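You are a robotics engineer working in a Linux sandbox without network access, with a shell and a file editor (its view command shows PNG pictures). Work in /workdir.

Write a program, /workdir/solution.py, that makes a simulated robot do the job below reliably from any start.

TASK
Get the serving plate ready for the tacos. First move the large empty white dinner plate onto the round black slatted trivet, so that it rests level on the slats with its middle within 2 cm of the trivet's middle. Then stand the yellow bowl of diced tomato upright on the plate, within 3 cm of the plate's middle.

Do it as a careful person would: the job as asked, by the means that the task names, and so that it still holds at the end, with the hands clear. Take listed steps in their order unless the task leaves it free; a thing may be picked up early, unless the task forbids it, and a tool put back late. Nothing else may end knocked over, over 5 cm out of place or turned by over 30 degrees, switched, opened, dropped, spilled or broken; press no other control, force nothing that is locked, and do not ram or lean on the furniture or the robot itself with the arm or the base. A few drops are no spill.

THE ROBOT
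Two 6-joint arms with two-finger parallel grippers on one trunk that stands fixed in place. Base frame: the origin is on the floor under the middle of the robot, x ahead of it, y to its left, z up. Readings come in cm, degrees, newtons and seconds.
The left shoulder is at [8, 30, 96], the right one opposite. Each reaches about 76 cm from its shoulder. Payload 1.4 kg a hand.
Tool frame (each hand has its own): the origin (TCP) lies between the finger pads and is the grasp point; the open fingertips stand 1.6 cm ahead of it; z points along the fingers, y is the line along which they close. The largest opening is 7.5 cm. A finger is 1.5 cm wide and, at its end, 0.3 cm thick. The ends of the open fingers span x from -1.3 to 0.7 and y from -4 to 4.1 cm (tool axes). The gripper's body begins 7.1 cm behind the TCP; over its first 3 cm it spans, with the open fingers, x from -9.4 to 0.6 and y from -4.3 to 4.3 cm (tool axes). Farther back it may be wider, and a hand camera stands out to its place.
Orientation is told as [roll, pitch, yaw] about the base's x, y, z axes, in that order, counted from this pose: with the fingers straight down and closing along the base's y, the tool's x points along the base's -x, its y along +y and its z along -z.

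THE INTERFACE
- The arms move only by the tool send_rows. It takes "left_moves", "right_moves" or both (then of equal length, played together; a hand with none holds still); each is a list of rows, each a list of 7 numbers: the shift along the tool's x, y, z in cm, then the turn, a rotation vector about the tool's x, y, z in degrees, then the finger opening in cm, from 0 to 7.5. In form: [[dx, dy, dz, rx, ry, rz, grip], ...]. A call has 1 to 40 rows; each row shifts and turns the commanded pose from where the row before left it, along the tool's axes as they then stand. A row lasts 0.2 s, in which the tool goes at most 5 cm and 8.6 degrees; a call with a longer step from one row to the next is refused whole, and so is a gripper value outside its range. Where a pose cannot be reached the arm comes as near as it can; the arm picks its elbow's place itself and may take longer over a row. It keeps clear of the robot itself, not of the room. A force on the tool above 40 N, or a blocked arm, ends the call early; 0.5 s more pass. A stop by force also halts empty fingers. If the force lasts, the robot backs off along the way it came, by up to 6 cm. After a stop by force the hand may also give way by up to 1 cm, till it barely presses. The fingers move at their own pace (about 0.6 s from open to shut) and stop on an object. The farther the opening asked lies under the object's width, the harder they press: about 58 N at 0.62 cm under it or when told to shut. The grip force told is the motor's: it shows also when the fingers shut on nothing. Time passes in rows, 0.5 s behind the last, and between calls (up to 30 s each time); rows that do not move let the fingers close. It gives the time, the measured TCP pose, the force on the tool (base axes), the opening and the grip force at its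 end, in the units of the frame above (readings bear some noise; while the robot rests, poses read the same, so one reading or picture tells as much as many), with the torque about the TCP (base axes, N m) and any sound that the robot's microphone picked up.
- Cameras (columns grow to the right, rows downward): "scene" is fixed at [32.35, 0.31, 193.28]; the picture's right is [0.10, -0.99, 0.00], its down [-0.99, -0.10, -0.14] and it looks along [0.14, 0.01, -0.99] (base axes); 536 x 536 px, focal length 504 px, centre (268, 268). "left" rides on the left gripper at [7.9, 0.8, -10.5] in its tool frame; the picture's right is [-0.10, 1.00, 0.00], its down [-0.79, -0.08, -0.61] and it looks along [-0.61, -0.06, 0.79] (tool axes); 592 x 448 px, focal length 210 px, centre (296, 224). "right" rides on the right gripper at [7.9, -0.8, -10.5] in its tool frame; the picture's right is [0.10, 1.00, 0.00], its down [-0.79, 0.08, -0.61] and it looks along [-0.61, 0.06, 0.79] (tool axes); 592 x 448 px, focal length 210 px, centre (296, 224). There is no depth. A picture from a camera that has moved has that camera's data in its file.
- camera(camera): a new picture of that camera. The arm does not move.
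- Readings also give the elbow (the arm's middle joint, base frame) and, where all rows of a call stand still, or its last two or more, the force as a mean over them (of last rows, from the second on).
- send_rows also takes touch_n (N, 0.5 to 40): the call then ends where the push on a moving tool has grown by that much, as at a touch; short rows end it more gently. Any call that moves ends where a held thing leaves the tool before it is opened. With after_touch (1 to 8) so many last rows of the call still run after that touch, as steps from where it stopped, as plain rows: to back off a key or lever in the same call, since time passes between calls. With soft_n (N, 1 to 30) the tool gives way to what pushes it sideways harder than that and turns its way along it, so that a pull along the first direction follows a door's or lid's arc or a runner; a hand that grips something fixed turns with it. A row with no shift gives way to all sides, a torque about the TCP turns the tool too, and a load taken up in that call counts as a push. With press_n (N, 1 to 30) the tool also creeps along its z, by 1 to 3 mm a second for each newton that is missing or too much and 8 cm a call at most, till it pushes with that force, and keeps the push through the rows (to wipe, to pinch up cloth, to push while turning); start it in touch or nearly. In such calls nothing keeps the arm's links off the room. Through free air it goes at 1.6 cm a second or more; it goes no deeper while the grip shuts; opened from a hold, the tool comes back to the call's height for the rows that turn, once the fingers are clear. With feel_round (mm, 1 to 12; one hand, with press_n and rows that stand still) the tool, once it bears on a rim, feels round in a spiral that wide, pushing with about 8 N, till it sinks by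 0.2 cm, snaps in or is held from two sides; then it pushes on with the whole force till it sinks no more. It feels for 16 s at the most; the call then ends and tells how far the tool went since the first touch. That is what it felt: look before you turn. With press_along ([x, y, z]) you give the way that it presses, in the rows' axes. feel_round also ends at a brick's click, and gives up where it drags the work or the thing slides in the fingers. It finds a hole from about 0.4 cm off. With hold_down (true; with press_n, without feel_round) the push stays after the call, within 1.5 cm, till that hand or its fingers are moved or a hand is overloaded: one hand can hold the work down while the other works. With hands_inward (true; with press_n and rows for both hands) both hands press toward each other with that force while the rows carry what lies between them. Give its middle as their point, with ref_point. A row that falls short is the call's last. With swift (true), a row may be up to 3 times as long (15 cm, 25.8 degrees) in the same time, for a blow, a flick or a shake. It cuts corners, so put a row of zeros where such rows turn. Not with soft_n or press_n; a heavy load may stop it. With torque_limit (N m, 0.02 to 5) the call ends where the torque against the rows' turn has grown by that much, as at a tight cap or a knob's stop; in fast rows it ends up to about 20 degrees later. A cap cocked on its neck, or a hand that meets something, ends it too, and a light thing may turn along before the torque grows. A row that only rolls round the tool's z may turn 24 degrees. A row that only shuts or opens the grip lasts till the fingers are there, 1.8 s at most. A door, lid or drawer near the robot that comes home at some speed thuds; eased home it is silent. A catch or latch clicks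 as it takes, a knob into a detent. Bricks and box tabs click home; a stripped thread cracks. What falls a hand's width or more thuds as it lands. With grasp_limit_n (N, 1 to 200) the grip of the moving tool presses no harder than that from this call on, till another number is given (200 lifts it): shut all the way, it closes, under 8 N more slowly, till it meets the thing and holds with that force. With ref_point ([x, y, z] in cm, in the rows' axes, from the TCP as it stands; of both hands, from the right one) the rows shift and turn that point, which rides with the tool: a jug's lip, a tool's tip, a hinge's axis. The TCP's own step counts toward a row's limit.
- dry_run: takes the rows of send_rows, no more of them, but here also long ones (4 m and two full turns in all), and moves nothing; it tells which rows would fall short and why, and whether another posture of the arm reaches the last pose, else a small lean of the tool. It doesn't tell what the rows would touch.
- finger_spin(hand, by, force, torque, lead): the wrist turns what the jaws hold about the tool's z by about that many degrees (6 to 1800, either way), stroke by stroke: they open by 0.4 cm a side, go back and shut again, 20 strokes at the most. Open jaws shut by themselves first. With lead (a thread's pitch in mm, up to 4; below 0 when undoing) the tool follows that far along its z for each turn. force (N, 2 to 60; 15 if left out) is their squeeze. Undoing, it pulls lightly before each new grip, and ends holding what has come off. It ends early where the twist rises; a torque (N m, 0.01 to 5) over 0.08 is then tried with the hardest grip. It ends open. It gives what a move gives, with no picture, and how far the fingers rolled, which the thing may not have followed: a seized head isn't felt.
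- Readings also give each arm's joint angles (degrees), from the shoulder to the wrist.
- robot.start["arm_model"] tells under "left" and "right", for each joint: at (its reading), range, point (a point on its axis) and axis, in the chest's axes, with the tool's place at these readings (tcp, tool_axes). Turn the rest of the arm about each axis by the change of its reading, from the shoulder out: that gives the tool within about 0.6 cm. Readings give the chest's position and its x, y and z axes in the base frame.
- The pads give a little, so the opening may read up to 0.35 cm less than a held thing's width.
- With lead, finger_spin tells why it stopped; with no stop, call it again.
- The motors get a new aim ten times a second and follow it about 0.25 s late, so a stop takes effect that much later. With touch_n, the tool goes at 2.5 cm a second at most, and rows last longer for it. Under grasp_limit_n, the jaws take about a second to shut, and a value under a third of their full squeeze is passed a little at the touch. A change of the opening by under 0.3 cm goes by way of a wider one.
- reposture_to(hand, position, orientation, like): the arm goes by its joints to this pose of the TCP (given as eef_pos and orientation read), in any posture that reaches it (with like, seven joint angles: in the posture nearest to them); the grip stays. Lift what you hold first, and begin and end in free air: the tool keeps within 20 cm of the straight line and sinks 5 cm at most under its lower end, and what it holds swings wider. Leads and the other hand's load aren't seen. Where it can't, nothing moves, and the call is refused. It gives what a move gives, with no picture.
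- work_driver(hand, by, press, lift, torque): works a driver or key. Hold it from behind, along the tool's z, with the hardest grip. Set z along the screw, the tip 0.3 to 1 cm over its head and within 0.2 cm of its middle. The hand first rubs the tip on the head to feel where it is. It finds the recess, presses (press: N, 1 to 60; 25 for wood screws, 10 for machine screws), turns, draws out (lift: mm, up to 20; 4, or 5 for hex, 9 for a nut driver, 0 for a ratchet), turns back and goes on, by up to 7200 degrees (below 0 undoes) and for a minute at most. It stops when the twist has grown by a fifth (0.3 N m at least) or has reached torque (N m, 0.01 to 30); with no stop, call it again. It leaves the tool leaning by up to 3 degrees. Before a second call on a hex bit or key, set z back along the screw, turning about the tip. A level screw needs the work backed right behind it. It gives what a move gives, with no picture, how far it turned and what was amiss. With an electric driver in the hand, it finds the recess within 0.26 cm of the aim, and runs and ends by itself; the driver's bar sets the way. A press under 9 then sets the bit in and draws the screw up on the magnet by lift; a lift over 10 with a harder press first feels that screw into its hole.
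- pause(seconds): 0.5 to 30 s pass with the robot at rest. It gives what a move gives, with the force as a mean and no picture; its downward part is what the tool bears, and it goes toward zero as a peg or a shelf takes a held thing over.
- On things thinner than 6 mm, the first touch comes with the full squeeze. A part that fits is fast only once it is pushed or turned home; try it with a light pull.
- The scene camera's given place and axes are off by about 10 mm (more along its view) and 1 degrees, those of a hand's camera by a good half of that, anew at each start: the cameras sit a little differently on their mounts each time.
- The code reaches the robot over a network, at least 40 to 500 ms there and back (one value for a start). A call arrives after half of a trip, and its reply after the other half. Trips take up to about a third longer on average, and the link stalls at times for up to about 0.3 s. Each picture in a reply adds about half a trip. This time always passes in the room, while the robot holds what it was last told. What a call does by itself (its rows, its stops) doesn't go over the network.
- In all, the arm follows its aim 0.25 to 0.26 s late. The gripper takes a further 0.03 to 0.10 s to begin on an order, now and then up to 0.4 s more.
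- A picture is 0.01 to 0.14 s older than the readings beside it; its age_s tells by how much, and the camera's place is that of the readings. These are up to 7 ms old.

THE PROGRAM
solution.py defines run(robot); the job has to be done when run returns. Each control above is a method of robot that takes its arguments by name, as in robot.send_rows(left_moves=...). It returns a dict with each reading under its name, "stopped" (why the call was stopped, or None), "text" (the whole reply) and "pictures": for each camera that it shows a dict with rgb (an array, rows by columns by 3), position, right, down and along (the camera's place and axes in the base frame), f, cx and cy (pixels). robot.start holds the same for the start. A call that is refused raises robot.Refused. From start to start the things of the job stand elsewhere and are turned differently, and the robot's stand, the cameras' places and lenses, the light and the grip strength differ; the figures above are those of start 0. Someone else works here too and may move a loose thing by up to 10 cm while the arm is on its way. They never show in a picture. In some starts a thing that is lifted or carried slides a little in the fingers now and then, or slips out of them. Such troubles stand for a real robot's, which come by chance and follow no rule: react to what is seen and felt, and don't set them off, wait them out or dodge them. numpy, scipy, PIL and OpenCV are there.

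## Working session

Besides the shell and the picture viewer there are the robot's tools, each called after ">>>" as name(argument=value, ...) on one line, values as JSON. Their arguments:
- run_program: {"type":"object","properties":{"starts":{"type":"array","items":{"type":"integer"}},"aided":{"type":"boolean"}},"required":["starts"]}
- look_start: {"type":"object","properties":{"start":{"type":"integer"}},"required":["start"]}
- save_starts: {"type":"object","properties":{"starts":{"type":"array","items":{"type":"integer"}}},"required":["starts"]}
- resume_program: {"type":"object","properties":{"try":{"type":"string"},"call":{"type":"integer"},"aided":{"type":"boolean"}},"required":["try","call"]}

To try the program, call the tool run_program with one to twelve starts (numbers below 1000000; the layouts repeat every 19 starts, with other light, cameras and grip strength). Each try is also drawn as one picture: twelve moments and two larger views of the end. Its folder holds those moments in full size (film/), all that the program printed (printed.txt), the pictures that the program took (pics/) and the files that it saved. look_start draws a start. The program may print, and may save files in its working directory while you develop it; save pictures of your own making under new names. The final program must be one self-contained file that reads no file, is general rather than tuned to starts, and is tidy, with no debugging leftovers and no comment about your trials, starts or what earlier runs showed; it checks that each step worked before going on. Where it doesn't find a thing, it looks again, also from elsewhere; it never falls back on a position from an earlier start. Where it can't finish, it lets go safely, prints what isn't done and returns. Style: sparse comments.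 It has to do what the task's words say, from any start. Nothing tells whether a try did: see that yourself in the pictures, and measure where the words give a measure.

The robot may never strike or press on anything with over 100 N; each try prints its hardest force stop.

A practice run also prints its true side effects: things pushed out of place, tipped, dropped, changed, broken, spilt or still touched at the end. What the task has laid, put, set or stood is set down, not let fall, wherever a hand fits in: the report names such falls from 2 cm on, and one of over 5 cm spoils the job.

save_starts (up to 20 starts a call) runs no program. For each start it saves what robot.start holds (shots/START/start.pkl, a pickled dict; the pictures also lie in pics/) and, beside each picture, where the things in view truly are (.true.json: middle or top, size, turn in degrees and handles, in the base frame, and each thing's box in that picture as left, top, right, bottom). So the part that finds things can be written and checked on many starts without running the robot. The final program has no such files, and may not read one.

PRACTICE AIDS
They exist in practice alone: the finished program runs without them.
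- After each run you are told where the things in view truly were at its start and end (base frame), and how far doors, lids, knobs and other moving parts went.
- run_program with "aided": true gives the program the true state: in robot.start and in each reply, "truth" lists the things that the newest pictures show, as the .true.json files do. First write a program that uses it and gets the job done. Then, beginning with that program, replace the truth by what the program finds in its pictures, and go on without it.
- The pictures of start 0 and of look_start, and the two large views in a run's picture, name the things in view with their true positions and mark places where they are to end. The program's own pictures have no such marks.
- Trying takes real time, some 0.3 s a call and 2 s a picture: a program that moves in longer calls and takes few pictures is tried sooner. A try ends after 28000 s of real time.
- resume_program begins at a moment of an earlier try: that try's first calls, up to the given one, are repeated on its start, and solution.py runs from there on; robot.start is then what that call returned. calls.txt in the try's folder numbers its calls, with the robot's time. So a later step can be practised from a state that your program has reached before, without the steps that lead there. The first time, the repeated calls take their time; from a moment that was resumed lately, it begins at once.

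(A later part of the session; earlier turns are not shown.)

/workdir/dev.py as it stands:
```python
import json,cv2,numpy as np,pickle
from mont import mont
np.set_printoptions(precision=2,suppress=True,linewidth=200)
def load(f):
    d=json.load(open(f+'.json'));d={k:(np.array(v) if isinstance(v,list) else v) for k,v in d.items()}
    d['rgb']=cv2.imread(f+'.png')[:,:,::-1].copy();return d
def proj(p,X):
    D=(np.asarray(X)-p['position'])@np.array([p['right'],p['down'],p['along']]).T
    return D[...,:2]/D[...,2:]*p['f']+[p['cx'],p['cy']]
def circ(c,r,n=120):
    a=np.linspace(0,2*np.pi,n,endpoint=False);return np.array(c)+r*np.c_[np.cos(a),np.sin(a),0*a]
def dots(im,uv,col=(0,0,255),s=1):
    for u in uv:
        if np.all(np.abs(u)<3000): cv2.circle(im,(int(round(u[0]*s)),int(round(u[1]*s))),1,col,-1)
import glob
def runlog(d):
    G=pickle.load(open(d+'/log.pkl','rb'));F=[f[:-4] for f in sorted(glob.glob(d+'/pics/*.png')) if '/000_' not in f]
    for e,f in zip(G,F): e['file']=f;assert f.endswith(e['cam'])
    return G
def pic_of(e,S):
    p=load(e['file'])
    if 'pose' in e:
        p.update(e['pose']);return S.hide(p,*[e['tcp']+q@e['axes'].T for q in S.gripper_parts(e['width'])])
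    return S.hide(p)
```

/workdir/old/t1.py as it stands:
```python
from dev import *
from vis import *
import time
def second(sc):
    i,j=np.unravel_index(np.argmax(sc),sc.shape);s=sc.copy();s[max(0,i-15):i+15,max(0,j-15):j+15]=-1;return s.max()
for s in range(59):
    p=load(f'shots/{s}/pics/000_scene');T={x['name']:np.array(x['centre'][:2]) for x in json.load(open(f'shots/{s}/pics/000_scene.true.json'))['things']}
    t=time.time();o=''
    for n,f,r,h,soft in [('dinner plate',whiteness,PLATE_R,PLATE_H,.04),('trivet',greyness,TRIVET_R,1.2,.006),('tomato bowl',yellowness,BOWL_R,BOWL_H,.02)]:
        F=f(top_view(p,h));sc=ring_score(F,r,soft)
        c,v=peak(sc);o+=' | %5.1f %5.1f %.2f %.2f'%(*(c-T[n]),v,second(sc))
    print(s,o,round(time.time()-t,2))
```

```bash
cd /workdir && cat build.sh && ./build.sh final && wc -l solution.py && cat solution.py | sed -n 1,420p
```

```text
#!/bin/bash
cd /workdir
if [ "$1" = final ]; then cat src/[1-9]*.py | grep -v '#dbg' > solution.py; else cat src/[1-9]*.py src/dbg.py $1 > solution.py; fi
python3 -c "import solution"
1003 solution.py
"""Puts the dinner plate on the trivet, then stands the bowl of tomato on the plate.

Lengths are in cm, angles in degrees and weights in N.
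"""
import re
from collections import namedtuple

import cv2
import numpy as np
from scipy import optimize
from scipy.spatial.transform import Rotation as Rot

COUNTER = 90.0
UP = np.array([0.0, 0.0, 1.0])


class Setback(Exception):
    """A step did not go as planned."""


# ---------------------------------------------------------------- the things

def whiteness(rgb):
    return rgb.min(-1) / 160


def greyness(rgb):
    return (rgb[..., 0] + rgb[..., 2] - 2 * rgb[..., 1]) / (rgb.sum(-1) + 30)


def warmth(rgb):
    return np.tanh((rgb[..., 0] - rgb[..., 2]) / 70) + np.minimum(rgb[..., 0], 1.35 * rgb[..., 1]) / 200


def redness(rgb):
    return (rgb[..., 0] - 2 * rgb[..., 1:].max(-1)) / (rgb[..., 0] + 20)


# The feature falls by about contrast across the outline; wall is the side's lean at the rim and its radius of curvature.
Thing = namedtuple("Thing", "name radius height feature contrast wall")
PLATE = Thing("plate", 13.4, 2.4, whiteness, 0.4, None)
TRIVET = Thing("trivet", 7.55, 1.5, greyness, 0.05, None)
BOWL = Thing("bowl", 5.72, 5.05, warmth, 0.4, (5, 9))
PLATE_FLOOR = 0.65

Rim = namedtuple("Rim", "centre normal share", defaults=(UP, 0.0))


# ---------------------------------------------------------------- geometry

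FINGERS_DOWN = np.diag([-1.0, 1.0, -1.0])
FINGERS_AHEAD = np.array([[0.0, 0.0, 1.0], [0.0, 1.0, 0.0], [-1.0, 0.0, 0.0]])
STIFFNESS = np.array([80, 80, 80, 10, 10, 10])


def euler(order, angles):
    return Rot.from_euler(order, angles, degrees=True).as_matrix()


def turn(vector):
    return Rot.from_rotvec(vector, degrees=True).as_matrix()


def turn_of(matrix):
    return Rot.from_matrix(matrix).as_rotvec(degrees=True)


def align(a, b):
    """The smallest turn that takes direction a to direction b."""
    return Rot.from_quat([*np.cross(a, b), 1 + a @ b]).as_matrix()


def heading(azimuth):
    return np.array([np.cos(np.radians(azimuth)), np.sin(np.radians(azimuth)), 0.0])


def azimuth_of(vector):
    return float(np.degrees(np.arctan2(vector[1], vector[0])))


def above(place, height):
    return np.array([place[0], place[1], COUNTER + height])


def apart(a, b):
    return float(np.hypot(a[0] - b[0], a[1] - b[1]))


def off_path(place, begin, end):
    way = (end - begin)[:2]
    share = np.clip((place - begin)[:2] @ way / (way @ way + 1e-9), 0, 1)
    return apart(place, begin[:2] + share * way)


def short_of(goal, start, distance):
    return goal + distance * heading(azimuth_of(start - goal))


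def tilt_of(normal):
    return float(np.degrees(np.arccos(min(normal[2], 1.0))))


def pinch_axes(azimuth, pitch, side):
    """Fingers along the azimuth, pitched down, closing in the upright plane; camera left if side is 1."""
    return euler("ZYX", [azimuth, pitch, 90 * side]) @ FINGERS_AHEAD


class Chain:
    """Closed-form model of one arm. Angles: base, shoulder, elbow, wrist pitch, swing, roll."""

    def __init__(self, model, chest):
        point = np.array(model["point"]) + chest
        tcp, axes = np.array(model["tcp"]) + chest, turn(turn_of(np.array(model["tool_axes"]).T))
        hub = point[6] + axes[:, 2] * ((point[5] - point[6]) @ axes[:, 2])
        self.base = np.array([*point[0][:2], point[1][2]])
        self.offset = np.linalg.norm(point[1] - self.base)
        self.hub = axes.T @ (hub - tcp)
        self.links = np.linalg.norm(np.diff([point[1], point[3], point[4], hub], axis=0), axis=1)
        self.range = np.array(model["range"])[[0, 1, 3, 4, 5, 6]]
        self.range[0] = -120, 120
        self.range[4] -= 90
        self.range[1:4] += (self.angles(tcp, axes)[1:4] - np.array(model["at"])[[1, 3, 4]])[:, None]

    def angles(self, tcp, axes):
        hub = tcp + axes @ self.hub - self.base
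        yaw = azimuth_of(hub)
        local = euler("Z", -yaw) @ axes @ FINGERS_AHEAD.T
        pitch, swing = np.arctan2(-local[2, 0], local[0, 0]), np.arcsin(np.clip(local[1, 0], -1, 1))
        roll = np.arctan2(-local[1, 2], local[1, 1])
        upper, fore, last = self.links
        out = np.hypot(*hub[:2]) - self.offset - last * np.cos(pitch)
        down = -hub[2] - last * np.sin(pitch)
        bend = np.arccos(np.clip((out ** 2 + down ** 2 - upper ** 2 - fore ** 2) / (2 * upper * fore), -1, 1))
        lean = np.arctan2(down, out) - np.arctan2(fore * np.sin(bend), upper + fore * np.cos(bend))
        return np.array([yaw, *np.degrees([lean, bend, pitch - lean - bend, swing, roll])])

    def joints(self, angles):
        """Shoulder, elbow, wrist and hub."""
        slopes = np.radians(np.cumsum(angles[1:4]))
        out = self.offset + np.r_[0, np.cumsum(self.links * np.cos(slopes))]
        down = np.r_[0, np.cumsum(self.links * np.sin(slopes))]
        return self.base + np.outer(out, heading(angles[0])) - np.outer(down, UP)

    def pose(self, angles):
        axes = euler("Z", angles[0]) @ euler("YZX", [sum(angles[1:4]), *angles[4:]]) @ FINGERS_AHEAD
        return self.joints(angles)[3] - axes @ self.hub, axes

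    def margin(self, angles):
        """Degrees left to the nearest joint limit; a stretched elbow counts as one."""
        return min(np.min(angles - self.range[:, 0]), np.min(self.range[:, 1] - angles), (angles[2] - 14) / 2)

    def eased(self, tcp, axes):
        """These axes, turned as far as needed to keep the joints off their limits."""
        return self.pose(np.clip(self.angles(tcp, axes), self.range[:, 0] + 2, self.range[:, 1] - 2))[1]

    def sag(self, angles, weight, centre):
        """How far each joint gives under a weight (N) whose centre is told in tool axes."""
        def height(a):
            tcp, axes = self.pose(a)
            return (tcp + axes @ centre)[2] / 100

        lever = np.degrees([height(angles - d) - height(angles + d) for d in np.eye(6) / 2])
        return np.degrees(weight * lever / STIFFNESS)


# ---------------------------------------------------------------- rims in pictures

SPOKES = 90


def project(pic, points):
    axes = np.array([pic["right"], pic["down"], pic["along"]])
    local = (np.asarray(points) - pic["position"]) @ axes.T
    depth = np.maximum(local[..., 2:], 0.05)
    return local[..., :2] / depth * pic["f"] + [pic["cx"], pic["cy"]]


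def sample(image, uv):
    uv = np.asarray(uv, np.float32) - 0.5
    return cv2.remap(image, uv[..., 0], uv[..., 1], cv2.INTER_LINEAR, borderMode=cv2.BORDER_REPLICATE)


def spokes_of(normal):
    return np.array([heading(a) for a in range(0, 360, 360 // SPOKES)]) @ align(UP, normal).T


def hide(pic, *bodies):
    """The picture with its border and these convex bodies marked as hidden."""
    mask = np.ones(pic["rgb"].shape[:2], np.uint8)
    mask[1:-1, 1:-1] = 0
    for body in bodies:
        corners = np.clip(project(pic, body), -3000, 3000).astype(np.int32)
        cv2.fillConvexPoly(mask, cv2.convexHull(corners), 1)
    return {**pic, "hidden": cv2.dilate(mask, np.ones((9, 9), np.uint8)) | pic.get("hidden", 0)}


def body_of(thing, rim):
    ring = thing.radius * spokes_of(rim.normal)
    return rim.centre + np.vstack([ring, 0.6 * ring - thing.height * rim.normal])


def silhouette(thing, rim, eye):
    """The edges that the thing shows: once round its rim, then once round the outline of a curved wall."""
    spokes = spokes_of(rim.normal)
    points = rim.centre + thing.radius * spokes
    if thing.wall is None:
        return points
    lean, curve = np.radians(thing.wall[0]), thing.wall[1]
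    sight = np.arctan2(np.sum((eye - points) * spokes, 1), (eye - points) @ rim.normal)
    sight = np.clip(sight, lean, 1)[:, None]
    bulge = (np.cos(sight) - np.cos(lean)) * spokes - (np.sin(sight) - np.sin(lean)) * rim.normal
    return np.vstack([points, points + curve * bulge])


def fit_rim(pic, thing, guess, doubt, pivot=None):
    """Fit the thing's rim, a circle of known radius, to the edges in a picture.

    doubt: how far the guess may be off sideways, in height, and in tilt about the pivot.
    The result's share tells how much of the circle was seen on an edge.
    """
    image = thing.feature(np.asarray(pic["rgb"], np.float32))
    free = 1 - pic["hidden"].astype(np.float32)
    pivot = guess.centre if pivot is None else pivot
    scale = np.array(doubt)[[0, 0, 1, 2, 2]]
    ring = silhouette(thing, guess, pic["position"]) - pivot

    def tilts(trials):
        return turn(trials[:, [3, 4, 4]] * [scale[3], scale[4], 0])

    def outline(trials):
        points = ring @ tilts(trials).transpose(0, 2, 1) + pivot + (trials[:, :3] * scale[:3])[:, None]
        uv = project(pic, points)
        outward = (np.roll(uv, -1, 1) - np.roll(uv, 1, 1))[..., ::-1] * [1, -1]
        outward *= np.sign(np.sum(outward * (uv - np.roll(uv, SPOKES // 2, 1)), -1, keepdims=True))
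        outward /= np.linalg.norm(outward, axis=-1, keepdims=True) + 1e-9
        return uv, outward, sample(free, uv) > 0.99

    rng = np.random.default_rng(0)
    pixels = pic["f"] / np.linalg.norm(guess.centre - pic["position"])
    trials, jitter = rng.normal(size=(3000, 5)), np.eye(5)
    for reach in np.geomspace(np.clip(0.5 * doubt[0] * pixels, 4, 0.3 * thing.radius * pixels), 2, 7):
        smooth = cv2.GaussianBlur(image, (0, 0), reach / 2)
        uv, outward, shown = outline(trials)
        fall = (sample(smooth, uv - reach * outward) - sample(smooth, uv + reach * outward)) / thing.contrast
        score = np.mean(shown * fall / (1 + np.abs(fall)), 1) - 0.003 * np.sum(trials ** 2, 1)
        elite = trials[np.argsort(-score)[:25]]
        jitter = 0.4 * np.cov(elite.T) + 0.1 * jitter
        trials = np.vstack([elite, np.repeat(elite, 40, 0) + rng.multivariate_normal(np.zeros(5), jitter, 1000)])

    best, smooth = elite[0], cv2.GaussianBlur(image, (0, 0), 0.7)
    for reach in (6, 4, 3):
        uv, outward, shown = (part[0] for part in outline(best[None]))
        steps = np.arange(-reach, reach + 0.01, 0.25)
        line = uv[:, None] + steps[:, None] * outward[:, None]
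        fall = sample(smooth, line - outward[:, None]) - sample(smooth, line + outward[:, None])
        edge = line[np.arange(len(uv)), fall.argmax(1)]
        found = shown & (fall.max(1) > 0.25 * thing.contrast)

        def misses(trial):
            return np.sum((outline(trial[None])[0][0] - edge) * outward, 1)[found]

        best = optimize.least_squares(lambda t: np.r_[np.tanh(misses(t) / 1.5), t], best, diff_step=1e-4).x
    tilt = tilts(best[None])[0]
    share = np.sum(np.abs(misses(best)) < 0.9 + 0.06 * pixels) / len(ring)
    return Rim(pivot + tilt @ (guess.centre - pivot) + best[:3] * scale[:3], tilt @ guess.normal, share)


def better(*rims):
    return max(rims, key=lambda rim: rim.share)


# ---------------------------------------------------------------- the scene camera

CELL = 0.2
GRID = np.dstack(np.mgrid[20:95:CELL, -70:70:CELL])


def top_view(pic, image, height):
    """An image of this camera as it would look from straight above, on a plane over the counter."""
    plane = np.dstack([GRID, np.full(GRID.shape[:2], COUNTER + height)])
    return sample(np.asarray(image, np.float32), project(pic, plane))


def kernel_grid(radius):
    n = int(radius / CELL) + 5
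    x, y = np.mgrid[-n:n + 1, -n:n + 1] * CELL
    return x, y, np.hypot(x, y) + 1e-6


def band_mean(values, inner, outer):
    r = kernel_grid(outer)[2]
    band = ((r >= inner) & (r <= outer)).astype(np.float32)
    return cv2.filter2D(values.astype(np.float32), -1, band / band.sum())


def ring_score(rgb, thing, shown):
    """Per cell, the share of a rim around it across which the thing's feature falls outward."""
    gx, gy = np.gradient(cv2.GaussianBlur(thing.feature(rgb), (0, 0), 1.2))
    weight = shown / (np.hypot(gx, gy) + thing.contrast / 10)
    scores = []
    for radius in thing.radius * np.array([0.975, 1, 1.025, 1.05]):
        x, y, r = kernel_grid(radius)
        ring = np.exp(-8 * (r - radius) ** 2)
        ring /= -ring.sum() * r
        scores.append(cv2.filter2D(gx * weight, -1, ring * x) + cv2.filter2D(gy * weight, -1, ring * y))
    return np.max(scores, axis=0)


def looks_like(rgb, thing, shown):
    """Per cell, whether the colours around it are those of the thing."""
    def mean(values, inner, outer):
        return band_mean(values * shown, inner, outer) / (band_mean(shown, inner, outer) + 1e-3)

    if thing is BOWL:
        return mean(redness(rgb) > 0.1, 0, 4) > 0.2
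    grey, white = mean(greyness(rgb), 0, thing.radius - 0.5), mean(whiteness(rgb), 0, thing.radius - 0.5)
    if thing is PLATE:
        return white > 0.75
    return (np.abs(grey + 0.02) < 0.06) & (white > 0.2) & (white < 1)


def at_height(pic, point, height):
    """The point on the same line of sight that lies this far over the counter."""
    ray = point - pic["position"]
    return point + ray * (COUNTER + height - point[2]) / ray[2]


def search(pic, thing, near=None):
    """The middle of the thing's rim as if it stood on the counter, or None."""
    rgb = top_view(pic, pic["rgb"], thing.height)
    shown = 1 - top_view(pic, pic["hidden"], thing.height)
    visible = band_mean(shown, thing.radius - 0.3, thing.radius + 0.3)
    score = ring_score(rgb, thing, shown) * looks_like(rgb, thing, shown) / (0.7 * visible + 0.3)
    score *= visible > 0.6 if near is None else (visible > 0.22) & (np.linalg.norm(GRID - near[:2], axis=-1) < 13)
    cell = np.unravel_index(np.argmax(score), score.shape)
    if score[cell] < 0.3:
        return None
    rim = fit_rim(pic, thing, Rim(above(GRID[cell], thing.height)), (0.7, 1.5, 1))
    if rim.share < 0.07 + 0.48 * visible[cell]:
        return None
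    return at_height(pic, rim.centre, thing.height)


def bare_counter(pic):
    grey = cv2.GaussianBlur(greyness(top_view(pic, pic["rgb"], 0)), (0, 0), 3)
    shown = top_view(pic, pic["hidden"], 0) < 0.5
    return shown & (grey < np.percentile(grey[shown], 25) + 0.033)


def at_counter_edge(pic, trivet):
    before = np.all(np.abs(GRID - trivet[:2] + [TRIVET.radius + 1.4, 0]) < [0.5, 4], axis=-1)
    return np.sum(bare_counter(pic)[before]) < 0.3 * np.sum(before)


def bare_spots(pic, thing, place):
    """Places where the counter has room for the thing, the nearest first."""
    itself = hide(pic, body_of(thing, Rim(place)))["hidden"] - pic["hidden"]
    bare = bare_counter(pic) | (top_view(pic, itself, 0) > 0.5)
    spots = GRID[::12, ::12][band_mean(bare, 0, thing.radius + 1)[::12, ::12] > 0.985]
    return sorted(spots, key=lambda spot: apart(spot, place))


# ---------------------------------------------------------------- the arms

# One finger's outline as the hand camera sees it (tool axes; y counts outward from the pad).
FINGER = np.array([[-3.82, 0.16, -2.2], [-0.62, 0.04, 1.5], [0.45, 0.05, 1.77], [0.43, 0.28, 1.77],
                   [0.48, 0.75, -0.95], [0.55, 2.12, -4.37]])


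def in_tool(pic, tcp, axes, width):
    """A hand camera's picture with the camera's place and axes told in the tool frame."""
    local = {key: axes.T @ np.asarray(pic[key]) for key in ("right", "down", "along")}
    return {**pic, **local, "position": axes.T @ (np.asarray(pic["position"]) - tcp), "width": width}


def finger_outline(width, sign):
    return (FINGER + [0, width / 2, 0]) * [1, sign, 1]


def normals_of(uv, ahead):
    along = ahead - uv
    return along[:, ::-1] * [1, -1] / (np.linalg.norm(along, axis=1, keepdims=True) + 1e-9)


def outline_match(view, shifts):
    """How well the fingers' outline lies on edges, for each shift of the camera."""
    points, ahead = [], []
    for sign in (-1, 1):
        outline = finger_outline(view["width"], sign)
        for a, b, count in zip(outline, outline[1:], (14, 2, 2, 7, 12)):
            parts = (np.arange(count)[:, None] + 0.5) / count
            points += list(a + parts * (b - a))
            ahead += list(a + (parts + 0.01) * (b - a))
    normals = normals_of(project(view, points), project(view, ahead))
    smooth = cv2.GaussianBlur(np.log(np.asarray(view["rgb"], np.float32) + 25), (0, 0), 1.1)
    smooth = 2 * smooth - smooth.mean(-1, keepdims=True)
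    gv, gu = np.gradient(smooth, axis=(0, 1))
    uv = project(view, np.array(points) - shifts[:, None])
    gu, gv = sample(gu, uv), sample(gv, uv)
    across = np.linalg.norm(gu * normals[:, :1] + gv * normals[:, 1:], axis=-1)
    along = np.linalg.norm(gu * normals[:, 1:] - gv * normals[:, :1], axis=-1)
    return ((across - along) / (across + along + 0.1)).mean(1)


def mount_shift(views):
    """Where the hand camera really sits, from where the fingers show in its pictures."""
    axes = np.array([views[0][key] for key in ("right", "down", "along")])
    best = np.zeros(3)
    for step, count in ((0.14, 11), (0.04, 4)):
        grid = np.mgrid[-count:count + 1, -count:count + 1, -count:count + 1].reshape(3, -1).T
        shifts = best + grid * [step, step, 2 * step] @ axes
        score = np.mean([outline_match(view, shifts) for view in views], axis=0)
        best = shifts[np.argmax(score)]
    return best, float(score.max())


def gripper_parts(width):
    def box(xs, ys, zs):
        return [[x, y, z] for x in xs for y in ys for z in zs]
```

```bash
cd /workdir && sed -n 420,720p solution.py
```

```text
    parts = [box((-9.4, 0.7), (-4.4, 4.4), (-6.6, -10)), box((-7.5, -1.2), (-3.1, 3.1), (-10, -13.5))]
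    for sign in (-1, 1):
        root = box((-7.5, 0.6), (sign * width / 2, sign * (width / 2 + 2.2)), (-6.6,))
        parts.append([*finger_outline(width, sign), *root])
    return [np.array(part) for part in parts]


class Arm:
    """One arm. Its axes are the read ones times skew, the wrist's error as the hand camera shows it."""

    def __init__(self, robot, name):
        self.robot, self.name = robot, name
        self.side = 1 if name == "left" else -1
        self.chain = Chain(robot.start["arm_model"][name], np.array(robot.start["chest position"]))
        self.skew, self.mount = np.eye(3), np.zeros(3)
        self.most_sag = 6.3
        self.read(robot.start)
        self.command, self.grip = (self.tcp, self.read_axes), min(self.width, 7.5)
        self.views = [in_tool(robot.start["pictures"][name], self.tcp, self.read_axes, self.width)]

    def read(self, reply):
        self.tcp = np.array(reply[self.name + "_eef_pos"])
        self.read_axes = euler("xyz", reply[self.name + "_orientation"]) @ FINGERS_DOWN
        self.width, self.squeeze = reply[self.name + "_grip_width"], reply[self.name + "_finger_force"]

    @property
    def axes(self):
        return self.read_axes @ self.skew

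    def follow(self, path, step=3.0, swing=7.0, dwell=0, **options):
        """Go through (tcp, axes[, grip]) poses on straight lines."""
        moves, lag = [], (self.command[0] - self.tcp, self.command[1] @ self.read_axes.T)
        for tcp, axes, *grip in path:
            begin, frame = self.command
            shift, spin = tcp - begin, turn_of(frame.T @ self.chain.eased(tcp, axes @ self.skew.T))
            count = int(max(np.linalg.norm(shift) / step, np.linalg.norm(spin) / swing)) + 1
            grips = np.linspace(self.grip, grip[0] if grip else self.grip, count + 1)
            for i in range(1, count + 1):
                row = [float(v) for v in (*self.command[1].T @ shift / count, *spin / count, grips[i])]
                self.command, self.grip = (begin + shift * i / count, frame @ turn(spin * i / count)), row[6]
                moves.append((row, self.command))
        self.send(moves + [([0.0] * 6 + [self.grip], self.command)] * dwell, lag, options)

    def send(self, moves, lag, options):
        """Play the rows, going on past one that falls only slightly short. lag: how the hand trails its command."""
        lost = 0
        while moves:
            reply = self.robot.send_rows(**{self.name + "_moves": [row for row, _ in moves[:40]]}, **options)
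            self.read(reply)
            if reply["stopped"]:
                self.command = self.tcp, self.read_axes
                if "blocked" in reply["text"]:
                    self.most_sag -= 0.6
                raise Setback(reply["stopped"])
            short = re.search(r"row (\d+):.*short by ([\d.]+) cm and ([\d.]+) degrees", reply["text"])
            done = int(short[1]) if short else 40
            if short:
                lost += float(short[2]) + float(short[3]) / 6
            if lost > 1.2:
                self.command = self.tcp + lag[0], lag[1] @ self.read_axes
                raise Setback("a pose was out of reach")
            moves = moves[done:]

    def settle(self, tcp, tolerance):
        """Make up for what the soft joints fall short by."""
        for _ in range(2):
            miss = tcp - self.tcp
            if np.linalg.norm(miss) > tolerance:
                self.follow([(self.command[0] + np.clip(0.8 * miss, -1, 1), self.command[1] @ self.skew)], step=0.6)

    def sweep(self, tcp, axes, grip):
        """Go to a pose by the joints, which keeps large turns within their ranges."""
        begin, end = self.chain.angles(self.tcp, self.axes), self.chain.angles(tcp, axes)
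        count = int(np.abs(end - begin).max() / 5) + 1
        floor = min(self.tcp[2], tcp[2])
        path = [self.chain.pose(angles) for angles in np.linspace(begin, end, count + 1)[1:]]
        self.follow([(np.array([*p[:2], max(p[2], floor)]), a, grip) for p, a in path], step=4.5, swing=8.4)

    def bearing(self, tcp, axes, weight, centre):
        """The pose to ask for so that the hand sags to this one under a load."""
        angles = self.chain.angles(tcp, axes)
        return self.chain.pose(angles - self.chain.sag(angles, weight, centre))

    def parts(self):
        return [self.tcp + part @ self.axes.T for part in gripper_parts(self.width)]

    def look(self):
        """A hand camera picture, with the known errors taken out of its pose and the gripper hidden."""
        pic = self.robot.camera(camera=self.name)["pictures"][self.name]
        view = in_tool(pic, self.tcp, self.read_axes, self.width)
        if len(self.views) < 4 and self.width > 2:
            self.views.append(view)
            shift, score = mount_shift(self.views)
            self.mount = shift if score > 0.25 else self.mount
        pose = {key: self.axes @ view[key] for key in ("right", "down", "along")}
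        pose["position"] = self.tcp + self.axes @ (view["position"] + self.mount)
        return hide({**pic, **pose}, *self.parts())

    def level_by(self, rim):
        """Learn the wrist's error from a rim that lies level; returns that rim set right."""
        righting = align(rim.normal, UP)
        skew = self.read_axes.T @ righting @ self.axes
        if np.linalg.norm(turn_of(skew)) > 10:
            return rim
        self.skew = skew
        return Rim(self.tcp + righting @ (rim.centre - self.tcp), UP, rim.share)


# ---------------------------------------------------------------- taking things by the rim

# squeeze: the most that the fingers may press; pressing hard would flick a tilted bowl upright.
# clearance: how high it travels over other things, with room to dip in the fingers.
# way: steps to the grasp, as (distance from the rim's middle, height over the rim, added pitch).
# landing: steps between borne and standing, as (added height, added pitch, share of the weight borne).
# held: the rim's middle ahead of and over the TCP when it hangs level, at the first of the pitches.
Pinch = namedtuple("Pinch", "weight squeeze opening clearance swings pitches way landing held")
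PINCH = {
    PLATE: Pinch(6.2, 200, 3.5, 2, (22, 27, 17, 32, 11), (8.5,),
                 [(17, 8.6, 23.5), (16, 5.1, 17.5), (15.7, 1.0, 15.5), (10.4, 0.5, 13.5), (10.6, 0.1, 10.5)],
                 [(0.75, 2.5, 0.8), (0.55, 9.5, 0)], (11.1, 0.45)),
    BOWL: Pinch(2.5, 32, 3.2, 3.5, (0, 15, -15, 30, -30, 50, -50), (71, 66, 60, 54, 46),
                [(9, 10, 0), (7.3, 6, 0), (6.6, 3.2, 0), (5.25, -0.95, 0), (5.25, -0.95, 0)],
                [(0.1, 0, 0.9), (-0.4, 0, 0)], (5.25, 0.85)),
}
HAND_POINTS = np.array([[x, sign * y, z] for sign in (-1, 1) for xs, y, zs in (
    ((-9.4, -4.4, 0.7), 4.3, (-7, -11)), ((6, 10.5), 2.8, (-9, -13)), ((-4, 0), 3, (-2,)), ((0,), 2, (1.6,)))
    for x in xs for z in zs])
EMPTY, FIRM, HOVER = 0.08, 18, 2.0

Stance = namedtuple("Stance", "cost azimuth pitch")


def pose_at(arm, rim, stance, step):
    distance, height, pitch = step
    lie, ahead = align(UP, rim.normal), heading(stance.azimuth)
    roll = turn(turn_of(lie) @ ahead * ahead)
    return (rim.centre + lie @ (height * UP - distance * ahead),
            roll @ pinch_axes(stance.azimuth, stance.pitch + pitch, arm.side))


def best_stance(arm, thing, rim, others):
    """How to hold the thing at this place: within the joints' ranges, with little sag, clear of the others."""
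    pinch, chain, best = PINCH[thing], arm.chain, Stance(np.inf, 0, 0)
    for pitch in pinch.pitches:
        for swing in pinch.swings:
            cost = 0.02 * abs(swing - pinch.swings[0]) + 0.06 * (pinch.pitches[0] - pitch)
            if cost >= best.cost:
                continue
            stance = Stance(0, azimuth_of(rim.centre - chain.base) + arm.side * swing, pitch)
            steps = [*pinch.way[:-1], (pinch.held[0], 3, 0)]
            poses = [pose_at(arm, rim, stance, step) for step in steps]
            tcp, axes = poses[-1]
            asked = arm.bearing(tcp, axes, pinch.weight, axes.T @ (rim.centre + 3 * UP - tcp))
            margin = min(chain.margin(chain.angles(*pose)) for pose in [*poses, asked])
            sag = np.linalg.norm(asked[0] - tcp)
            cost += 0.5 * max(0, 8 - margin) + 0.1 * max(0, sag - 4) + 3 * max(0, sag - arm.most_sag)
            points = poses[-2][0] + HAND_POINTS @ poses[-2][1].T
            for other, top in others.items():
                gap = min(max(apart(point, top) - other.radius, point[2] - top[2]) for point in points)
                cost += 3 * max(0, 0.7 - gap)
            best = min(best, stance._replace(cost=cost))
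    return best


def draw_out(arm, pinch):
    """Open the fingers gently and take them back along the way in."""
    tcp, axes = arm.command[0], arm.command[1] @ arm.skew
    azimuth = azimuth_of(axes[:, 2])
    way = [(tcp - distance * heading(azimuth) + height * UP, turn(pitch * heading(azimuth + 90)) @ axes)
           for distance, height, pitch in np.subtract(pinch.way[-2:0:-1], pinch.way[-1])]
    easing = [(tcp, axes, grip) for grip in (0.5, 1.0, 1.6) if grip > arm.width - 0.3]
    arm.follow([*easing, (*way[0], pinch.opening)], swing=1.2, dwell=1)
    arm.follow(way[1:], step=1.2)


class Load:
    """A thing in the fingers. Its place is told by its foot, the middle of its underside.

    offset: what to add to a place in the scene camera's view to get it in the arm's.
    """

    def __init__(self, arm, thing, stance, offset):
        self.arm, self.thing, self.pinch = arm, thing, PINCH[thing]
        self.stance, self.offset = stance, offset
        level = pinch_axes(0, self.pinch.pitches[0], arm.side)
        self.centre, self.normal = level.T @ [self.pinch.held[0], 0, self.pinch.held[1]], level.T @ UP
        self.aim, self.share = self.foot, 0.5

    @property
    def rim(self):
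        return Rim(self.arm.tcp + self.arm.axes @ self.centre, self.arm.axes @ self.normal)

    @property
    def foot(self):
        return self.rim.centre - self.thing.height * self.rim.normal

    def pose(self, foot, stance, added_pitch=0.0, borne=1.0):
        axes = pinch_axes(stance.azimuth, self.pinch.pitches[0], self.arm.side)
        across = heading(stance.azimuth + 90)
        axes = turn((stance.pitch - self.pinch.pitches[0]) * across) @ align(axes @ self.normal, UP) @ axes
        tcp = foot - axes @ (self.centre - self.thing.height * self.normal)
        return self.arm.bearing(tcp, turn(added_pitch * across) @ axes, borne * self.pinch.weight, self.centre)

    @property
    def bite(self):
        """How far the rim reaches in between the fingers, from their tips."""
        ring = self.centre + self.thing.radius * spokes_of(self.normal)
        return 1.6 - ring[np.argmin(np.linalg.norm(ring, axis=1)), 2]

    def is_held(self):
        for _ in range(3):
            if self.arm.width > EMPTY and self.arm.squeeze < FIRM:
                self.arm.follow([], dwell=3)
        return self.arm.width > EMPTY

    def inspect(self):
        """See how the thing sits in the fingers; returns the picture with the thing hidden."""
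        if not self.is_held():
            raise Setback(f"the {self.thing.name} slipped out of the fingers")
        arm, pic = self.arm, self.arm.look()
        play = 0.09 * self.thing.radius
        rim = fit_rim(pic, self.thing, self.rim, (play, 0.4, 4), arm.tcp)
        if rim.share < 0.8 * self.share:
            rim = better(rim, fit_rim(pic, self.thing, self.rim, (2 * play, 1, 10), arm.tcp))
        if rim.share > 0.2:
            self.centre, self.normal = arm.axes.T @ (rim.centre - arm.tcp), arm.axes.T @ rim.normal
            self.share = rim.share
        if rim.share <= 0.2 or self.bite < 0.18 * self.thing.radius:
            raise Setback(f"the {self.thing.name} does not sit firmly in the fingers")
        return hide(pic, body_of(self.thing, rim))

    def lift(self, level):
        rise, pitch, borne = self.pinch.landing[0]
        self.aim = above(self.aim, self.offset[2] + level + HOVER)
        first = self.pose(above(self.aim, self.offset[2] + level + rise), self.stance, pitch, borne)
        self.arm.follow([first, self.pose(self.aim, self.stance)], step=0.6, swing=2.5)

    def move(self, foot, stance=None):
        stance, distance = stance or self.stance, apart(foot, self.aim)
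        count = int(distance / 6) + 2
        path = [self.pose(place, Stance(*between)) for place, between
                in zip(np.linspace(self.aim, foot, count), np.linspace(self.stance, stance, count))]
        self.arm.follow(path, step=1.2 if distance > 4 else 0.6, swing=2.5)
        self.aim, self.stance = foot, stance

    def stay(self):
        self.aim, self.stance = self.foot, self.stance._replace(azimuth=azimuth_of(self.arm.axes[:, 2]))

    def set_down(self, level):
        """Lower it until the arm no longer sags under it."""
        foot = above(self.aim, self.offset[2] + level)
        path = [self.pose(foot + rise * UP, self.stance, pitch, borne) for rise, pitch, borne in self.pinch.landing]
        for _ in range(4):
            self.arm.follow(path, step=0.6, swing=2)
            tcp, axes = path[-1]
            if tcp[2] - self.arm.tcp[2] < 0.2 * self.pinch.weight:
                return
            path = [(tcp - UP, axes)]


# ---------------------------------------------------------------- the job

SIDE_BY_SIDE = PLATE.radius + BOWL.radius


class Job:
    """at: the middle of each thing's rim, as the scene camera places it."""

    def __init__(self, robot):
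        self.robot = robot
        self.arms = [Arm(robot, "right"), Arm(robot, "left")]
        self.troubles = Setback, robot.Refused
        self.at, self.plate_home = {}, None
        self.plate_level, self.tippy = False, False
        self.reaching, self.load, self.least_bite = None, None, 1.85

    def level_under(self, thing, place):
        """How high over the counter the thing's foot rests at this place."""
        if thing is PLATE:
            return np.interp(apart(place, self.at[TRIVET]), (5, 14.5, 19), (TRIVET.height, 0.7, 0))
        floor = self.level_under(PLATE, self.at[PLATE]) + PLATE_FLOOR
        return np.interp(apart(place, self.at[PLATE]), (4, 12, 16), (floor, floor + 1.3, 0))

    def false_tilt(self, thing):
        """Up to which tilt the thing counts as level, and the hand as misread."""
        distance = apart(self.at[thing], self.at[TRIVET if thing is PLATE else PLATE])
        seated = distance < 5.5 if thing is PLATE else distance < 4 and self.false_tilt(PLATE)
        return 20 if distance > 19 else 5 if seated else 0

    def others(self, thing):
        return {other: top for other, top in self.at.items() if other is not thing}

    def overview(self):
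        return hide(self.robot.camera(camera="scene")["pictures"]["scene"])

    def look_around(self, thing):
        """Search again with the arms moved, and through the hand cameras."""
        for arm, y in zip(self.arms[::-1] * 2, (38, -30, 20, -18)):
            arm.sweep(above((36, y), 24), pinch_axes(20 * arm.side, 50, arm.side), 7.5)
            sightings = [(pic, search(pic, thing)) for pic in (self.overview(), arm.look())]
```

```bash
cd /workdir && sed -n 720,1010p solution.py; cat t1.py
```

```text
            sightings = [(pic, search(pic, thing)) for pic in (self.overview(), arm.look())]
            self.park(arm)
            for pic, point in sightings:
                if point is not None:
                    return pic, point
        raise Setback(f"the {thing.name} is nowhere to be seen")

    def survey(self):
        pic = self.overview()
        sightings = {}
        for thing in (PLATE, BOWL):
            point = search(pic, thing)
            sightings[thing] = self.look_around(thing) if point is None else (pic, point)
        plate, known = sightings[PLATE][1], self.at.get(TRIVET)
        trivet = search(hide(pic, body_of(PLATE, Rim(plate))), TRIVET, known)
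        if trivet is None:
            covered = known is not None and apart(known, plate) < SIDE_BY_SIDE
            trivet = known if covered else self.look_around(TRIVET)[1]
        self.at[TRIVET] = trivet
        for thing, (view, point) in sightings.items():
            self.at[thing] = at_height(view, point, self.level_under(thing, point) + thing.height)
        if self.plate_home is None or apart(plate, trivet) > 9:
            self.plate_home = plate
        if apart(plate, trivet) > SIDE_BY_SIDE:
            self.tippy |= at_counter_edge(pic, trivet)

    def park(self, arm):
        rest = above((26, 35 * arm.side), 14)
        if arm.tcp[2] < rest[2] - 3:
            arm.follow([(above(arm.tcp, 12), arm.axes)])
        if np.linalg.norm(arm.tcp - rest) > 1.5:
            arm.sweep(rest, pinch_axes(10 * arm.side, 60, arm.side), 3.5)
            arm.command = arm.tcp, arm.read_axes

    def release(self):
        self.load = None
        if self.reaching:
            draw_out(*self.reaching)
        self.reaching = None

    def clear(self):
        """Set down what is held, at its last halt or else where it is, and take the hands away."""
        for attempt in range(5):
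            try:
                load = self.load
                if load and attempt < 2 and load.is_held():
                    if attempt == 0:
                        load.move(load.aim)
                    else:
                        load.stay()
                    load.set_down(self.level_under(load.thing, load.aim - load.offset))
                self.release()
                for arm in self.arms:
                    self.park(arm)
                return
            except self.troubles as trouble:
                print("While clearing:", trouble)

    def stance(self, arm, thing, place):
        rim = Rim(above(place, self.level_under(thing, place) + thing.height))
        return best_stance(arm, thing, rim, self.others(thing))

    def effort(self, thing, *places):
        """The cost of holding the thing at all these places, and the arm that does it best."""
        costs = [sum(self.stance(arm, thing, place).cost for place in places) for arm in self.arms]
        return min(costs), self.arms[np.argmin(costs)]

    def free_spots(self, thing):
        pic = hide(self.overview(), *(body_of(other, Rim(top)) for other, top in self.others(thing).items()))
        place, trivet = self.at[thing], self.at[TRIVET]
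        if thing is BOWL:
            return bare_spots(pic, thing, place)
        on_the_way = [short_of(trivet, place, distance) for distance in np.arange(23, apart(place, trivet), 2)]
        return on_the_way + [spot for spot in bare_spots(pic, thing, place)
                             if off_path(self.at[BOWL], place, above(spot, 0)) > SIDE_BY_SIDE + 1]

    def route(self, thing, goal):
        """The arm to use, and a spot to hand the thing over at if one arm cannot go all the way."""
        start, relay = self.at[thing], None
        least, arm = self.effort(thing, start, goal)
        if least > 2.5:
            for spot in self.free_spots(thing)[:150]:
                first, first_arm = self.effort(thing, start, spot)
                cost = 1.5 + first + self.effort(thing, spot, goal)[0] + 0.01 * apart(start, spot)
                if cost < least:
                    least, arm, relay = cost, first_arm, spot
        if least > 7.5:
            raise Setback(f"the {thing.name} cannot be taken to its place with either arm")
        return arm, relay

    def travel_height(self, thing, begin, end):
        """As low as clears what lies on the way."""
        heights = [top[2] - COUNTER + PINCH[thing].clearance for other, top in self.others(thing).items()
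                   if other is not BOWL and off_path(top, begin, end) < thing.radius + other.radius + 1]
        return max([HOVER, *heights])

    def pick(self, arm, thing):
        pinch, rim, false_tilt = PINCH[thing], Rim(self.at[thing]), self.false_tilt(thing)
        stance = self.stance(arm, thing, rim.centre)
        arm.sweep(*pose_at(arm, rim, stance, pinch.way[0]), pinch.opening)
        doubts = [(4, 1, 4) if false_tilt else (4, 2.5, 8), (2.5, 0.7, 2), (1.5, 0.5, 1), (1, 0.5, 1)]
        for i, doubt in enumerate(doubts):
            pic = arm.look()
            seen = fit_rim(pic, thing, rim, doubt, arm.tcp)
            if apart(seen.centre, rim.centre) > 1:
                seen = better(seen, fit_rim(pic, thing, seen, (1.5, *doubt[1:]), arm.tcp))
            if seen.share < 0.35 or apart(seen.centre, rim.centre) > 1.7 * doubt[0]:
                raise Setback(f"the {thing.name} is not where it was")
            rim = arm.level_by(seen) if tilt_of(seen.normal) < false_tilt else seen
            if i == 0:
                offset = rim.centre - self.at[thing]
                stance = best_stance(arm, thing, rim, {key: top + offset for key, top in self.others(thing).items()})
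            tcp, axes = pose_at(arm, rim, stance, pinch.way[i + 1])
            if i == 2:
                self.reaching = arm, pinch
            if i < 3:
                arm.follow([(tcp, axes)], step=1 if self.reaching else 2)
                arm.settle(tcp, 0.6 if i else 1.5)
        for grips in ((1, 0), (1.8, 1, 0), (1.8, 1, 0)):
            arm.follow([(tcp, axes, grip) for grip in grips], step=0.2, dwell=3, grasp_limit_n=pinch.squeeze)
            if arm.squeeze < 1.35 * pinch.squeeze:
                break
        place = self.at[thing]
        load = Load(arm, thing, stance, rim.centre - place)
        if not load.is_held() or arm.width > 1.3:
            raise Setback(f"the fingers did not get the {thing.name}'s rim")
        self.load = load
        load.lift(self.level_under(thing, place))
        load.inspect()

    def carry(self, place):
        load = self.load
        height = self.travel_height(load.thing, load.foot - load.offset, above(place, 0))
        foot = above(place, height) + load.offset
        for _ in range(2):
            if foot[2] > load.foot[2] + 0.7:
                load.move(np.array([*load.aim[:2], foot[2]]))
                load.inspect()
        stance = self.stance(load.arm, load.thing, place)
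        if stance.cost > 6:
            raise Setback(f"this arm cannot take the {load.thing.name} any farther")
        load.move(foot, stance)
        return load.inspect()

    def shift(self, arm, thing, spot):
        self.pick(arm, thing)
        self.carry(spot)
        self.load.set_down(0)
        self.release()

    def track_plate(self):
        """Find the held plate in the scene; returns the picture with the plate hidden."""
        load, pic = self.load, self.overview()
        guess = Rim(load.rim.centre - load.offset, load.rim.normal)
        seen = fit_rim(pic, PLATE, guess, (2.5, 1.5, 1))
        if seen.share < 0.45:
            raise Setback("the plate is not seen in the hand")
        self.at[PLATE] = at_height(pic, seen.centre, guess.centre[2] - COUNTER)
        load.offset = load.rim.centre - self.at[PLATE]
        return hide(pic, body_of(PLATE, seen))

    def bowl_in_way(self, place, gap):
        return off_path(above(place, 0), self.at[PLATE], self.at[TRIVET]) < SIDE_BY_SIDE + gap

    def move_bowl_aside(self):
        start = self.at[BOWL]
        spots = [spot for spot in self.free_spots(BOWL) if not self.bowl_in_way(spot, 3.5)]
        if not spots:
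            raise Setback("there is no room to set the bowl aside")
        spot = min(spots[:40], key=lambda spot: self.effort(BOWL, start, spot)[0] + 0.1 * apart(start, spot))
        self.shift(self.effort(BOWL, start, spot)[1], BOWL, spot)

    def place_plate(self):
        self.plate_level = False
        arm, relay = self.route(PLATE, self.at[TRIVET])
        if relay is not None:
            return self.shift(arm, PLATE, relay)
        self.pick(arm, PLATE)
        load = self.load
        for distance in (21, 12):
            if distance < 20 or apart(self.at[PLATE], self.at[TRIVET]) > distance:
                self.carry(short_of(self.at[TRIVET], self.plate_home, distance))
                pic = self.track_plate()
                trivet, bowl = search(pic, TRIVET, self.at[TRIVET]), search(pic, BOWL, self.at[BOWL])
                if trivet is None:
                    raise Setback("the trivet is not where it was")
                if apart(trivet, self.at[TRIVET]) > 1.5:
                    self.tippy |= at_counter_edge(pic, trivet)
                self.at[TRIVET] = trivet
                if bowl is not None and self.bowl_in_way(bowl, 0.5):
                    raise Setback("the bowl is in the plate's way")
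        goal = self.at[TRIVET] + 0.6 * self.tippy * heading(0)
        self.carry(short_of(goal, self.plate_home, 0.3))
        self.track_plate()
        load.move(above(goal, TRIVET.height + 1.6) + load.offset)
        load.inspect()
        for left in (2, 1, 0):
            load.set_down(TRIVET.height)
            self.at[PLATE] = self.find_plate(self.overview(), goal)
            miss = (goal - self.at[PLATE]) * [1, 1, 0]
            if np.linalg.norm(miss) < 0.8 or not left:
                break
            load.lift(TRIVET.height)
            load.inspect()
            load.move(load.aim + miss)
        self.release()
        self.check_level(arm, load.offset)

    def find_plate(self, pic, near):
        point = search(pic, PLATE, near)
        if point is None:
            raise Setback("the plate is not where it was")
        return at_height(pic, point, self.level_under(PLATE, point) + PLATE.height)

    def check_level(self, arm, offset, *bodies):
        seen = fit_rim(hide(arm.look(), *bodies), PLATE, Rim(self.at[PLATE] + offset), (1.5, 1, 4))
        if seen.share > 0.25:
            self.plate_level = tilt_of(seen.normal) < 4.5
            self.tippy |= not self.plate_level

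    def place_bowl(self):
        plate = self.at[PLATE]
        arm, relay = self.route(BOWL, plate)
        if relay is not None:
            return self.shift(arm, BOWL, relay)
        self.pick(arm, BOWL)
        load = self.load
        if apart(self.at[BOWL], plate) > SIDE_BY_SIDE + 4:
            self.carry(short_of(plate, self.at[BOWL], SIDE_BY_SIDE + 2.5))
        if apart(self.find_plate(self.overview(), plate), plate) > 1.5:
            raise Setback("the plate is not where it was")
        if load.bite < self.least_bite:
            self.least_bite -= 0.25
            raise Setback("the bowl has slid in the fingers")
        goal = plate + 1.2 * self.tippy * heading(0)
        pic = self.carry(short_of(goal, self.at[BOWL], 3.5))
        for height in (2.0, 1.0):
            seen = fit_rim(pic, PLATE, Rim(plate + load.offset), (1.5, 0.7, 2), arm.tcp)
            if seen.share > 0.25 and np.linalg.norm(seen.centre - plate - load.offset) < 3.5:
                load.offset = seen.centre - plate
            else:
                plate = goal = self.at[PLATE] = self.find_plate(self.overview(), None)
                self.carry(goal)
            load.move(above(goal, self.level_under(BOWL, goal) + height) + load.offset)
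            pic = load.inspect()
        load.set_down(self.level_under(BOWL, goal))
        stood = body_of(BOWL, load.rim)
        self.release()
        self.check_level(arm, load.offset, stood)

    def plate_done(self):
        tolerance = 1.75 if self.bowl_in_way(self.at[BOWL], 0) else 1.5
        return self.plate_level and apart(self.at[PLATE], self.at[TRIVET]) < tolerance

    def advance(self):
        if self.plate_done():
            self.place_bowl()
        elif self.bowl_in_way(self.at[BOWL], 1.1):
            self.move_bowl_aside()
        else:
            self.place_plate()

    def work(self, rounds=12):
        for left in range(rounds, -1, -1):
            self.clear()
            plate_done = False
            try:
                self.survey()
                plate_done = self.plate_done()
                if plate_done and apart(self.at[BOWL], self.at[PLATE]) < 2.4:
                    print("Done: the plate is on the trivet and the bowl stands on the plate.")
                    return
                if left:
                    self.advance()
            except self.troubles as trouble:
                print("Setback:", trouble)
        self.clear()
        if not plate_done:
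            print("Not done: the plate does not rest level in the middle of the trivet.")
        print("Not done: the bowl does not stand in the middle of the plate.")


def run(robot):
    Job(robot).work()
LIM=40;D=[0.5,0.2,5.6];N=10
def run(robot):
    def show(r,p):
        T={x['name']:x for x in p.get('truth',[])}
        print(r['clock'],r['left_eef_pos'],r['left_grip_width'],r['left_finger_force'],r['stopped'],[(T[n]['centre'],T[n]['tilt']) for n in ('tomato bowl',) if n in T]);return r
    r=robot.start
    R=euler("xyz",r['left_orientation'])@FINGERS_DOWN
    d=R.T@np.array(D)/N
    robot.camera(camera='left');show(r,robot.camera(camera='scene'))
    r=show(robot.send_rows(left_moves=[[*map(float,d),0,0,0,0]]*N,grasp_limit_n=LIM),robot.camera(camera='scene'))
    r=show(robot.pause(seconds=1.5),robot.camera(camera='scene'))
```

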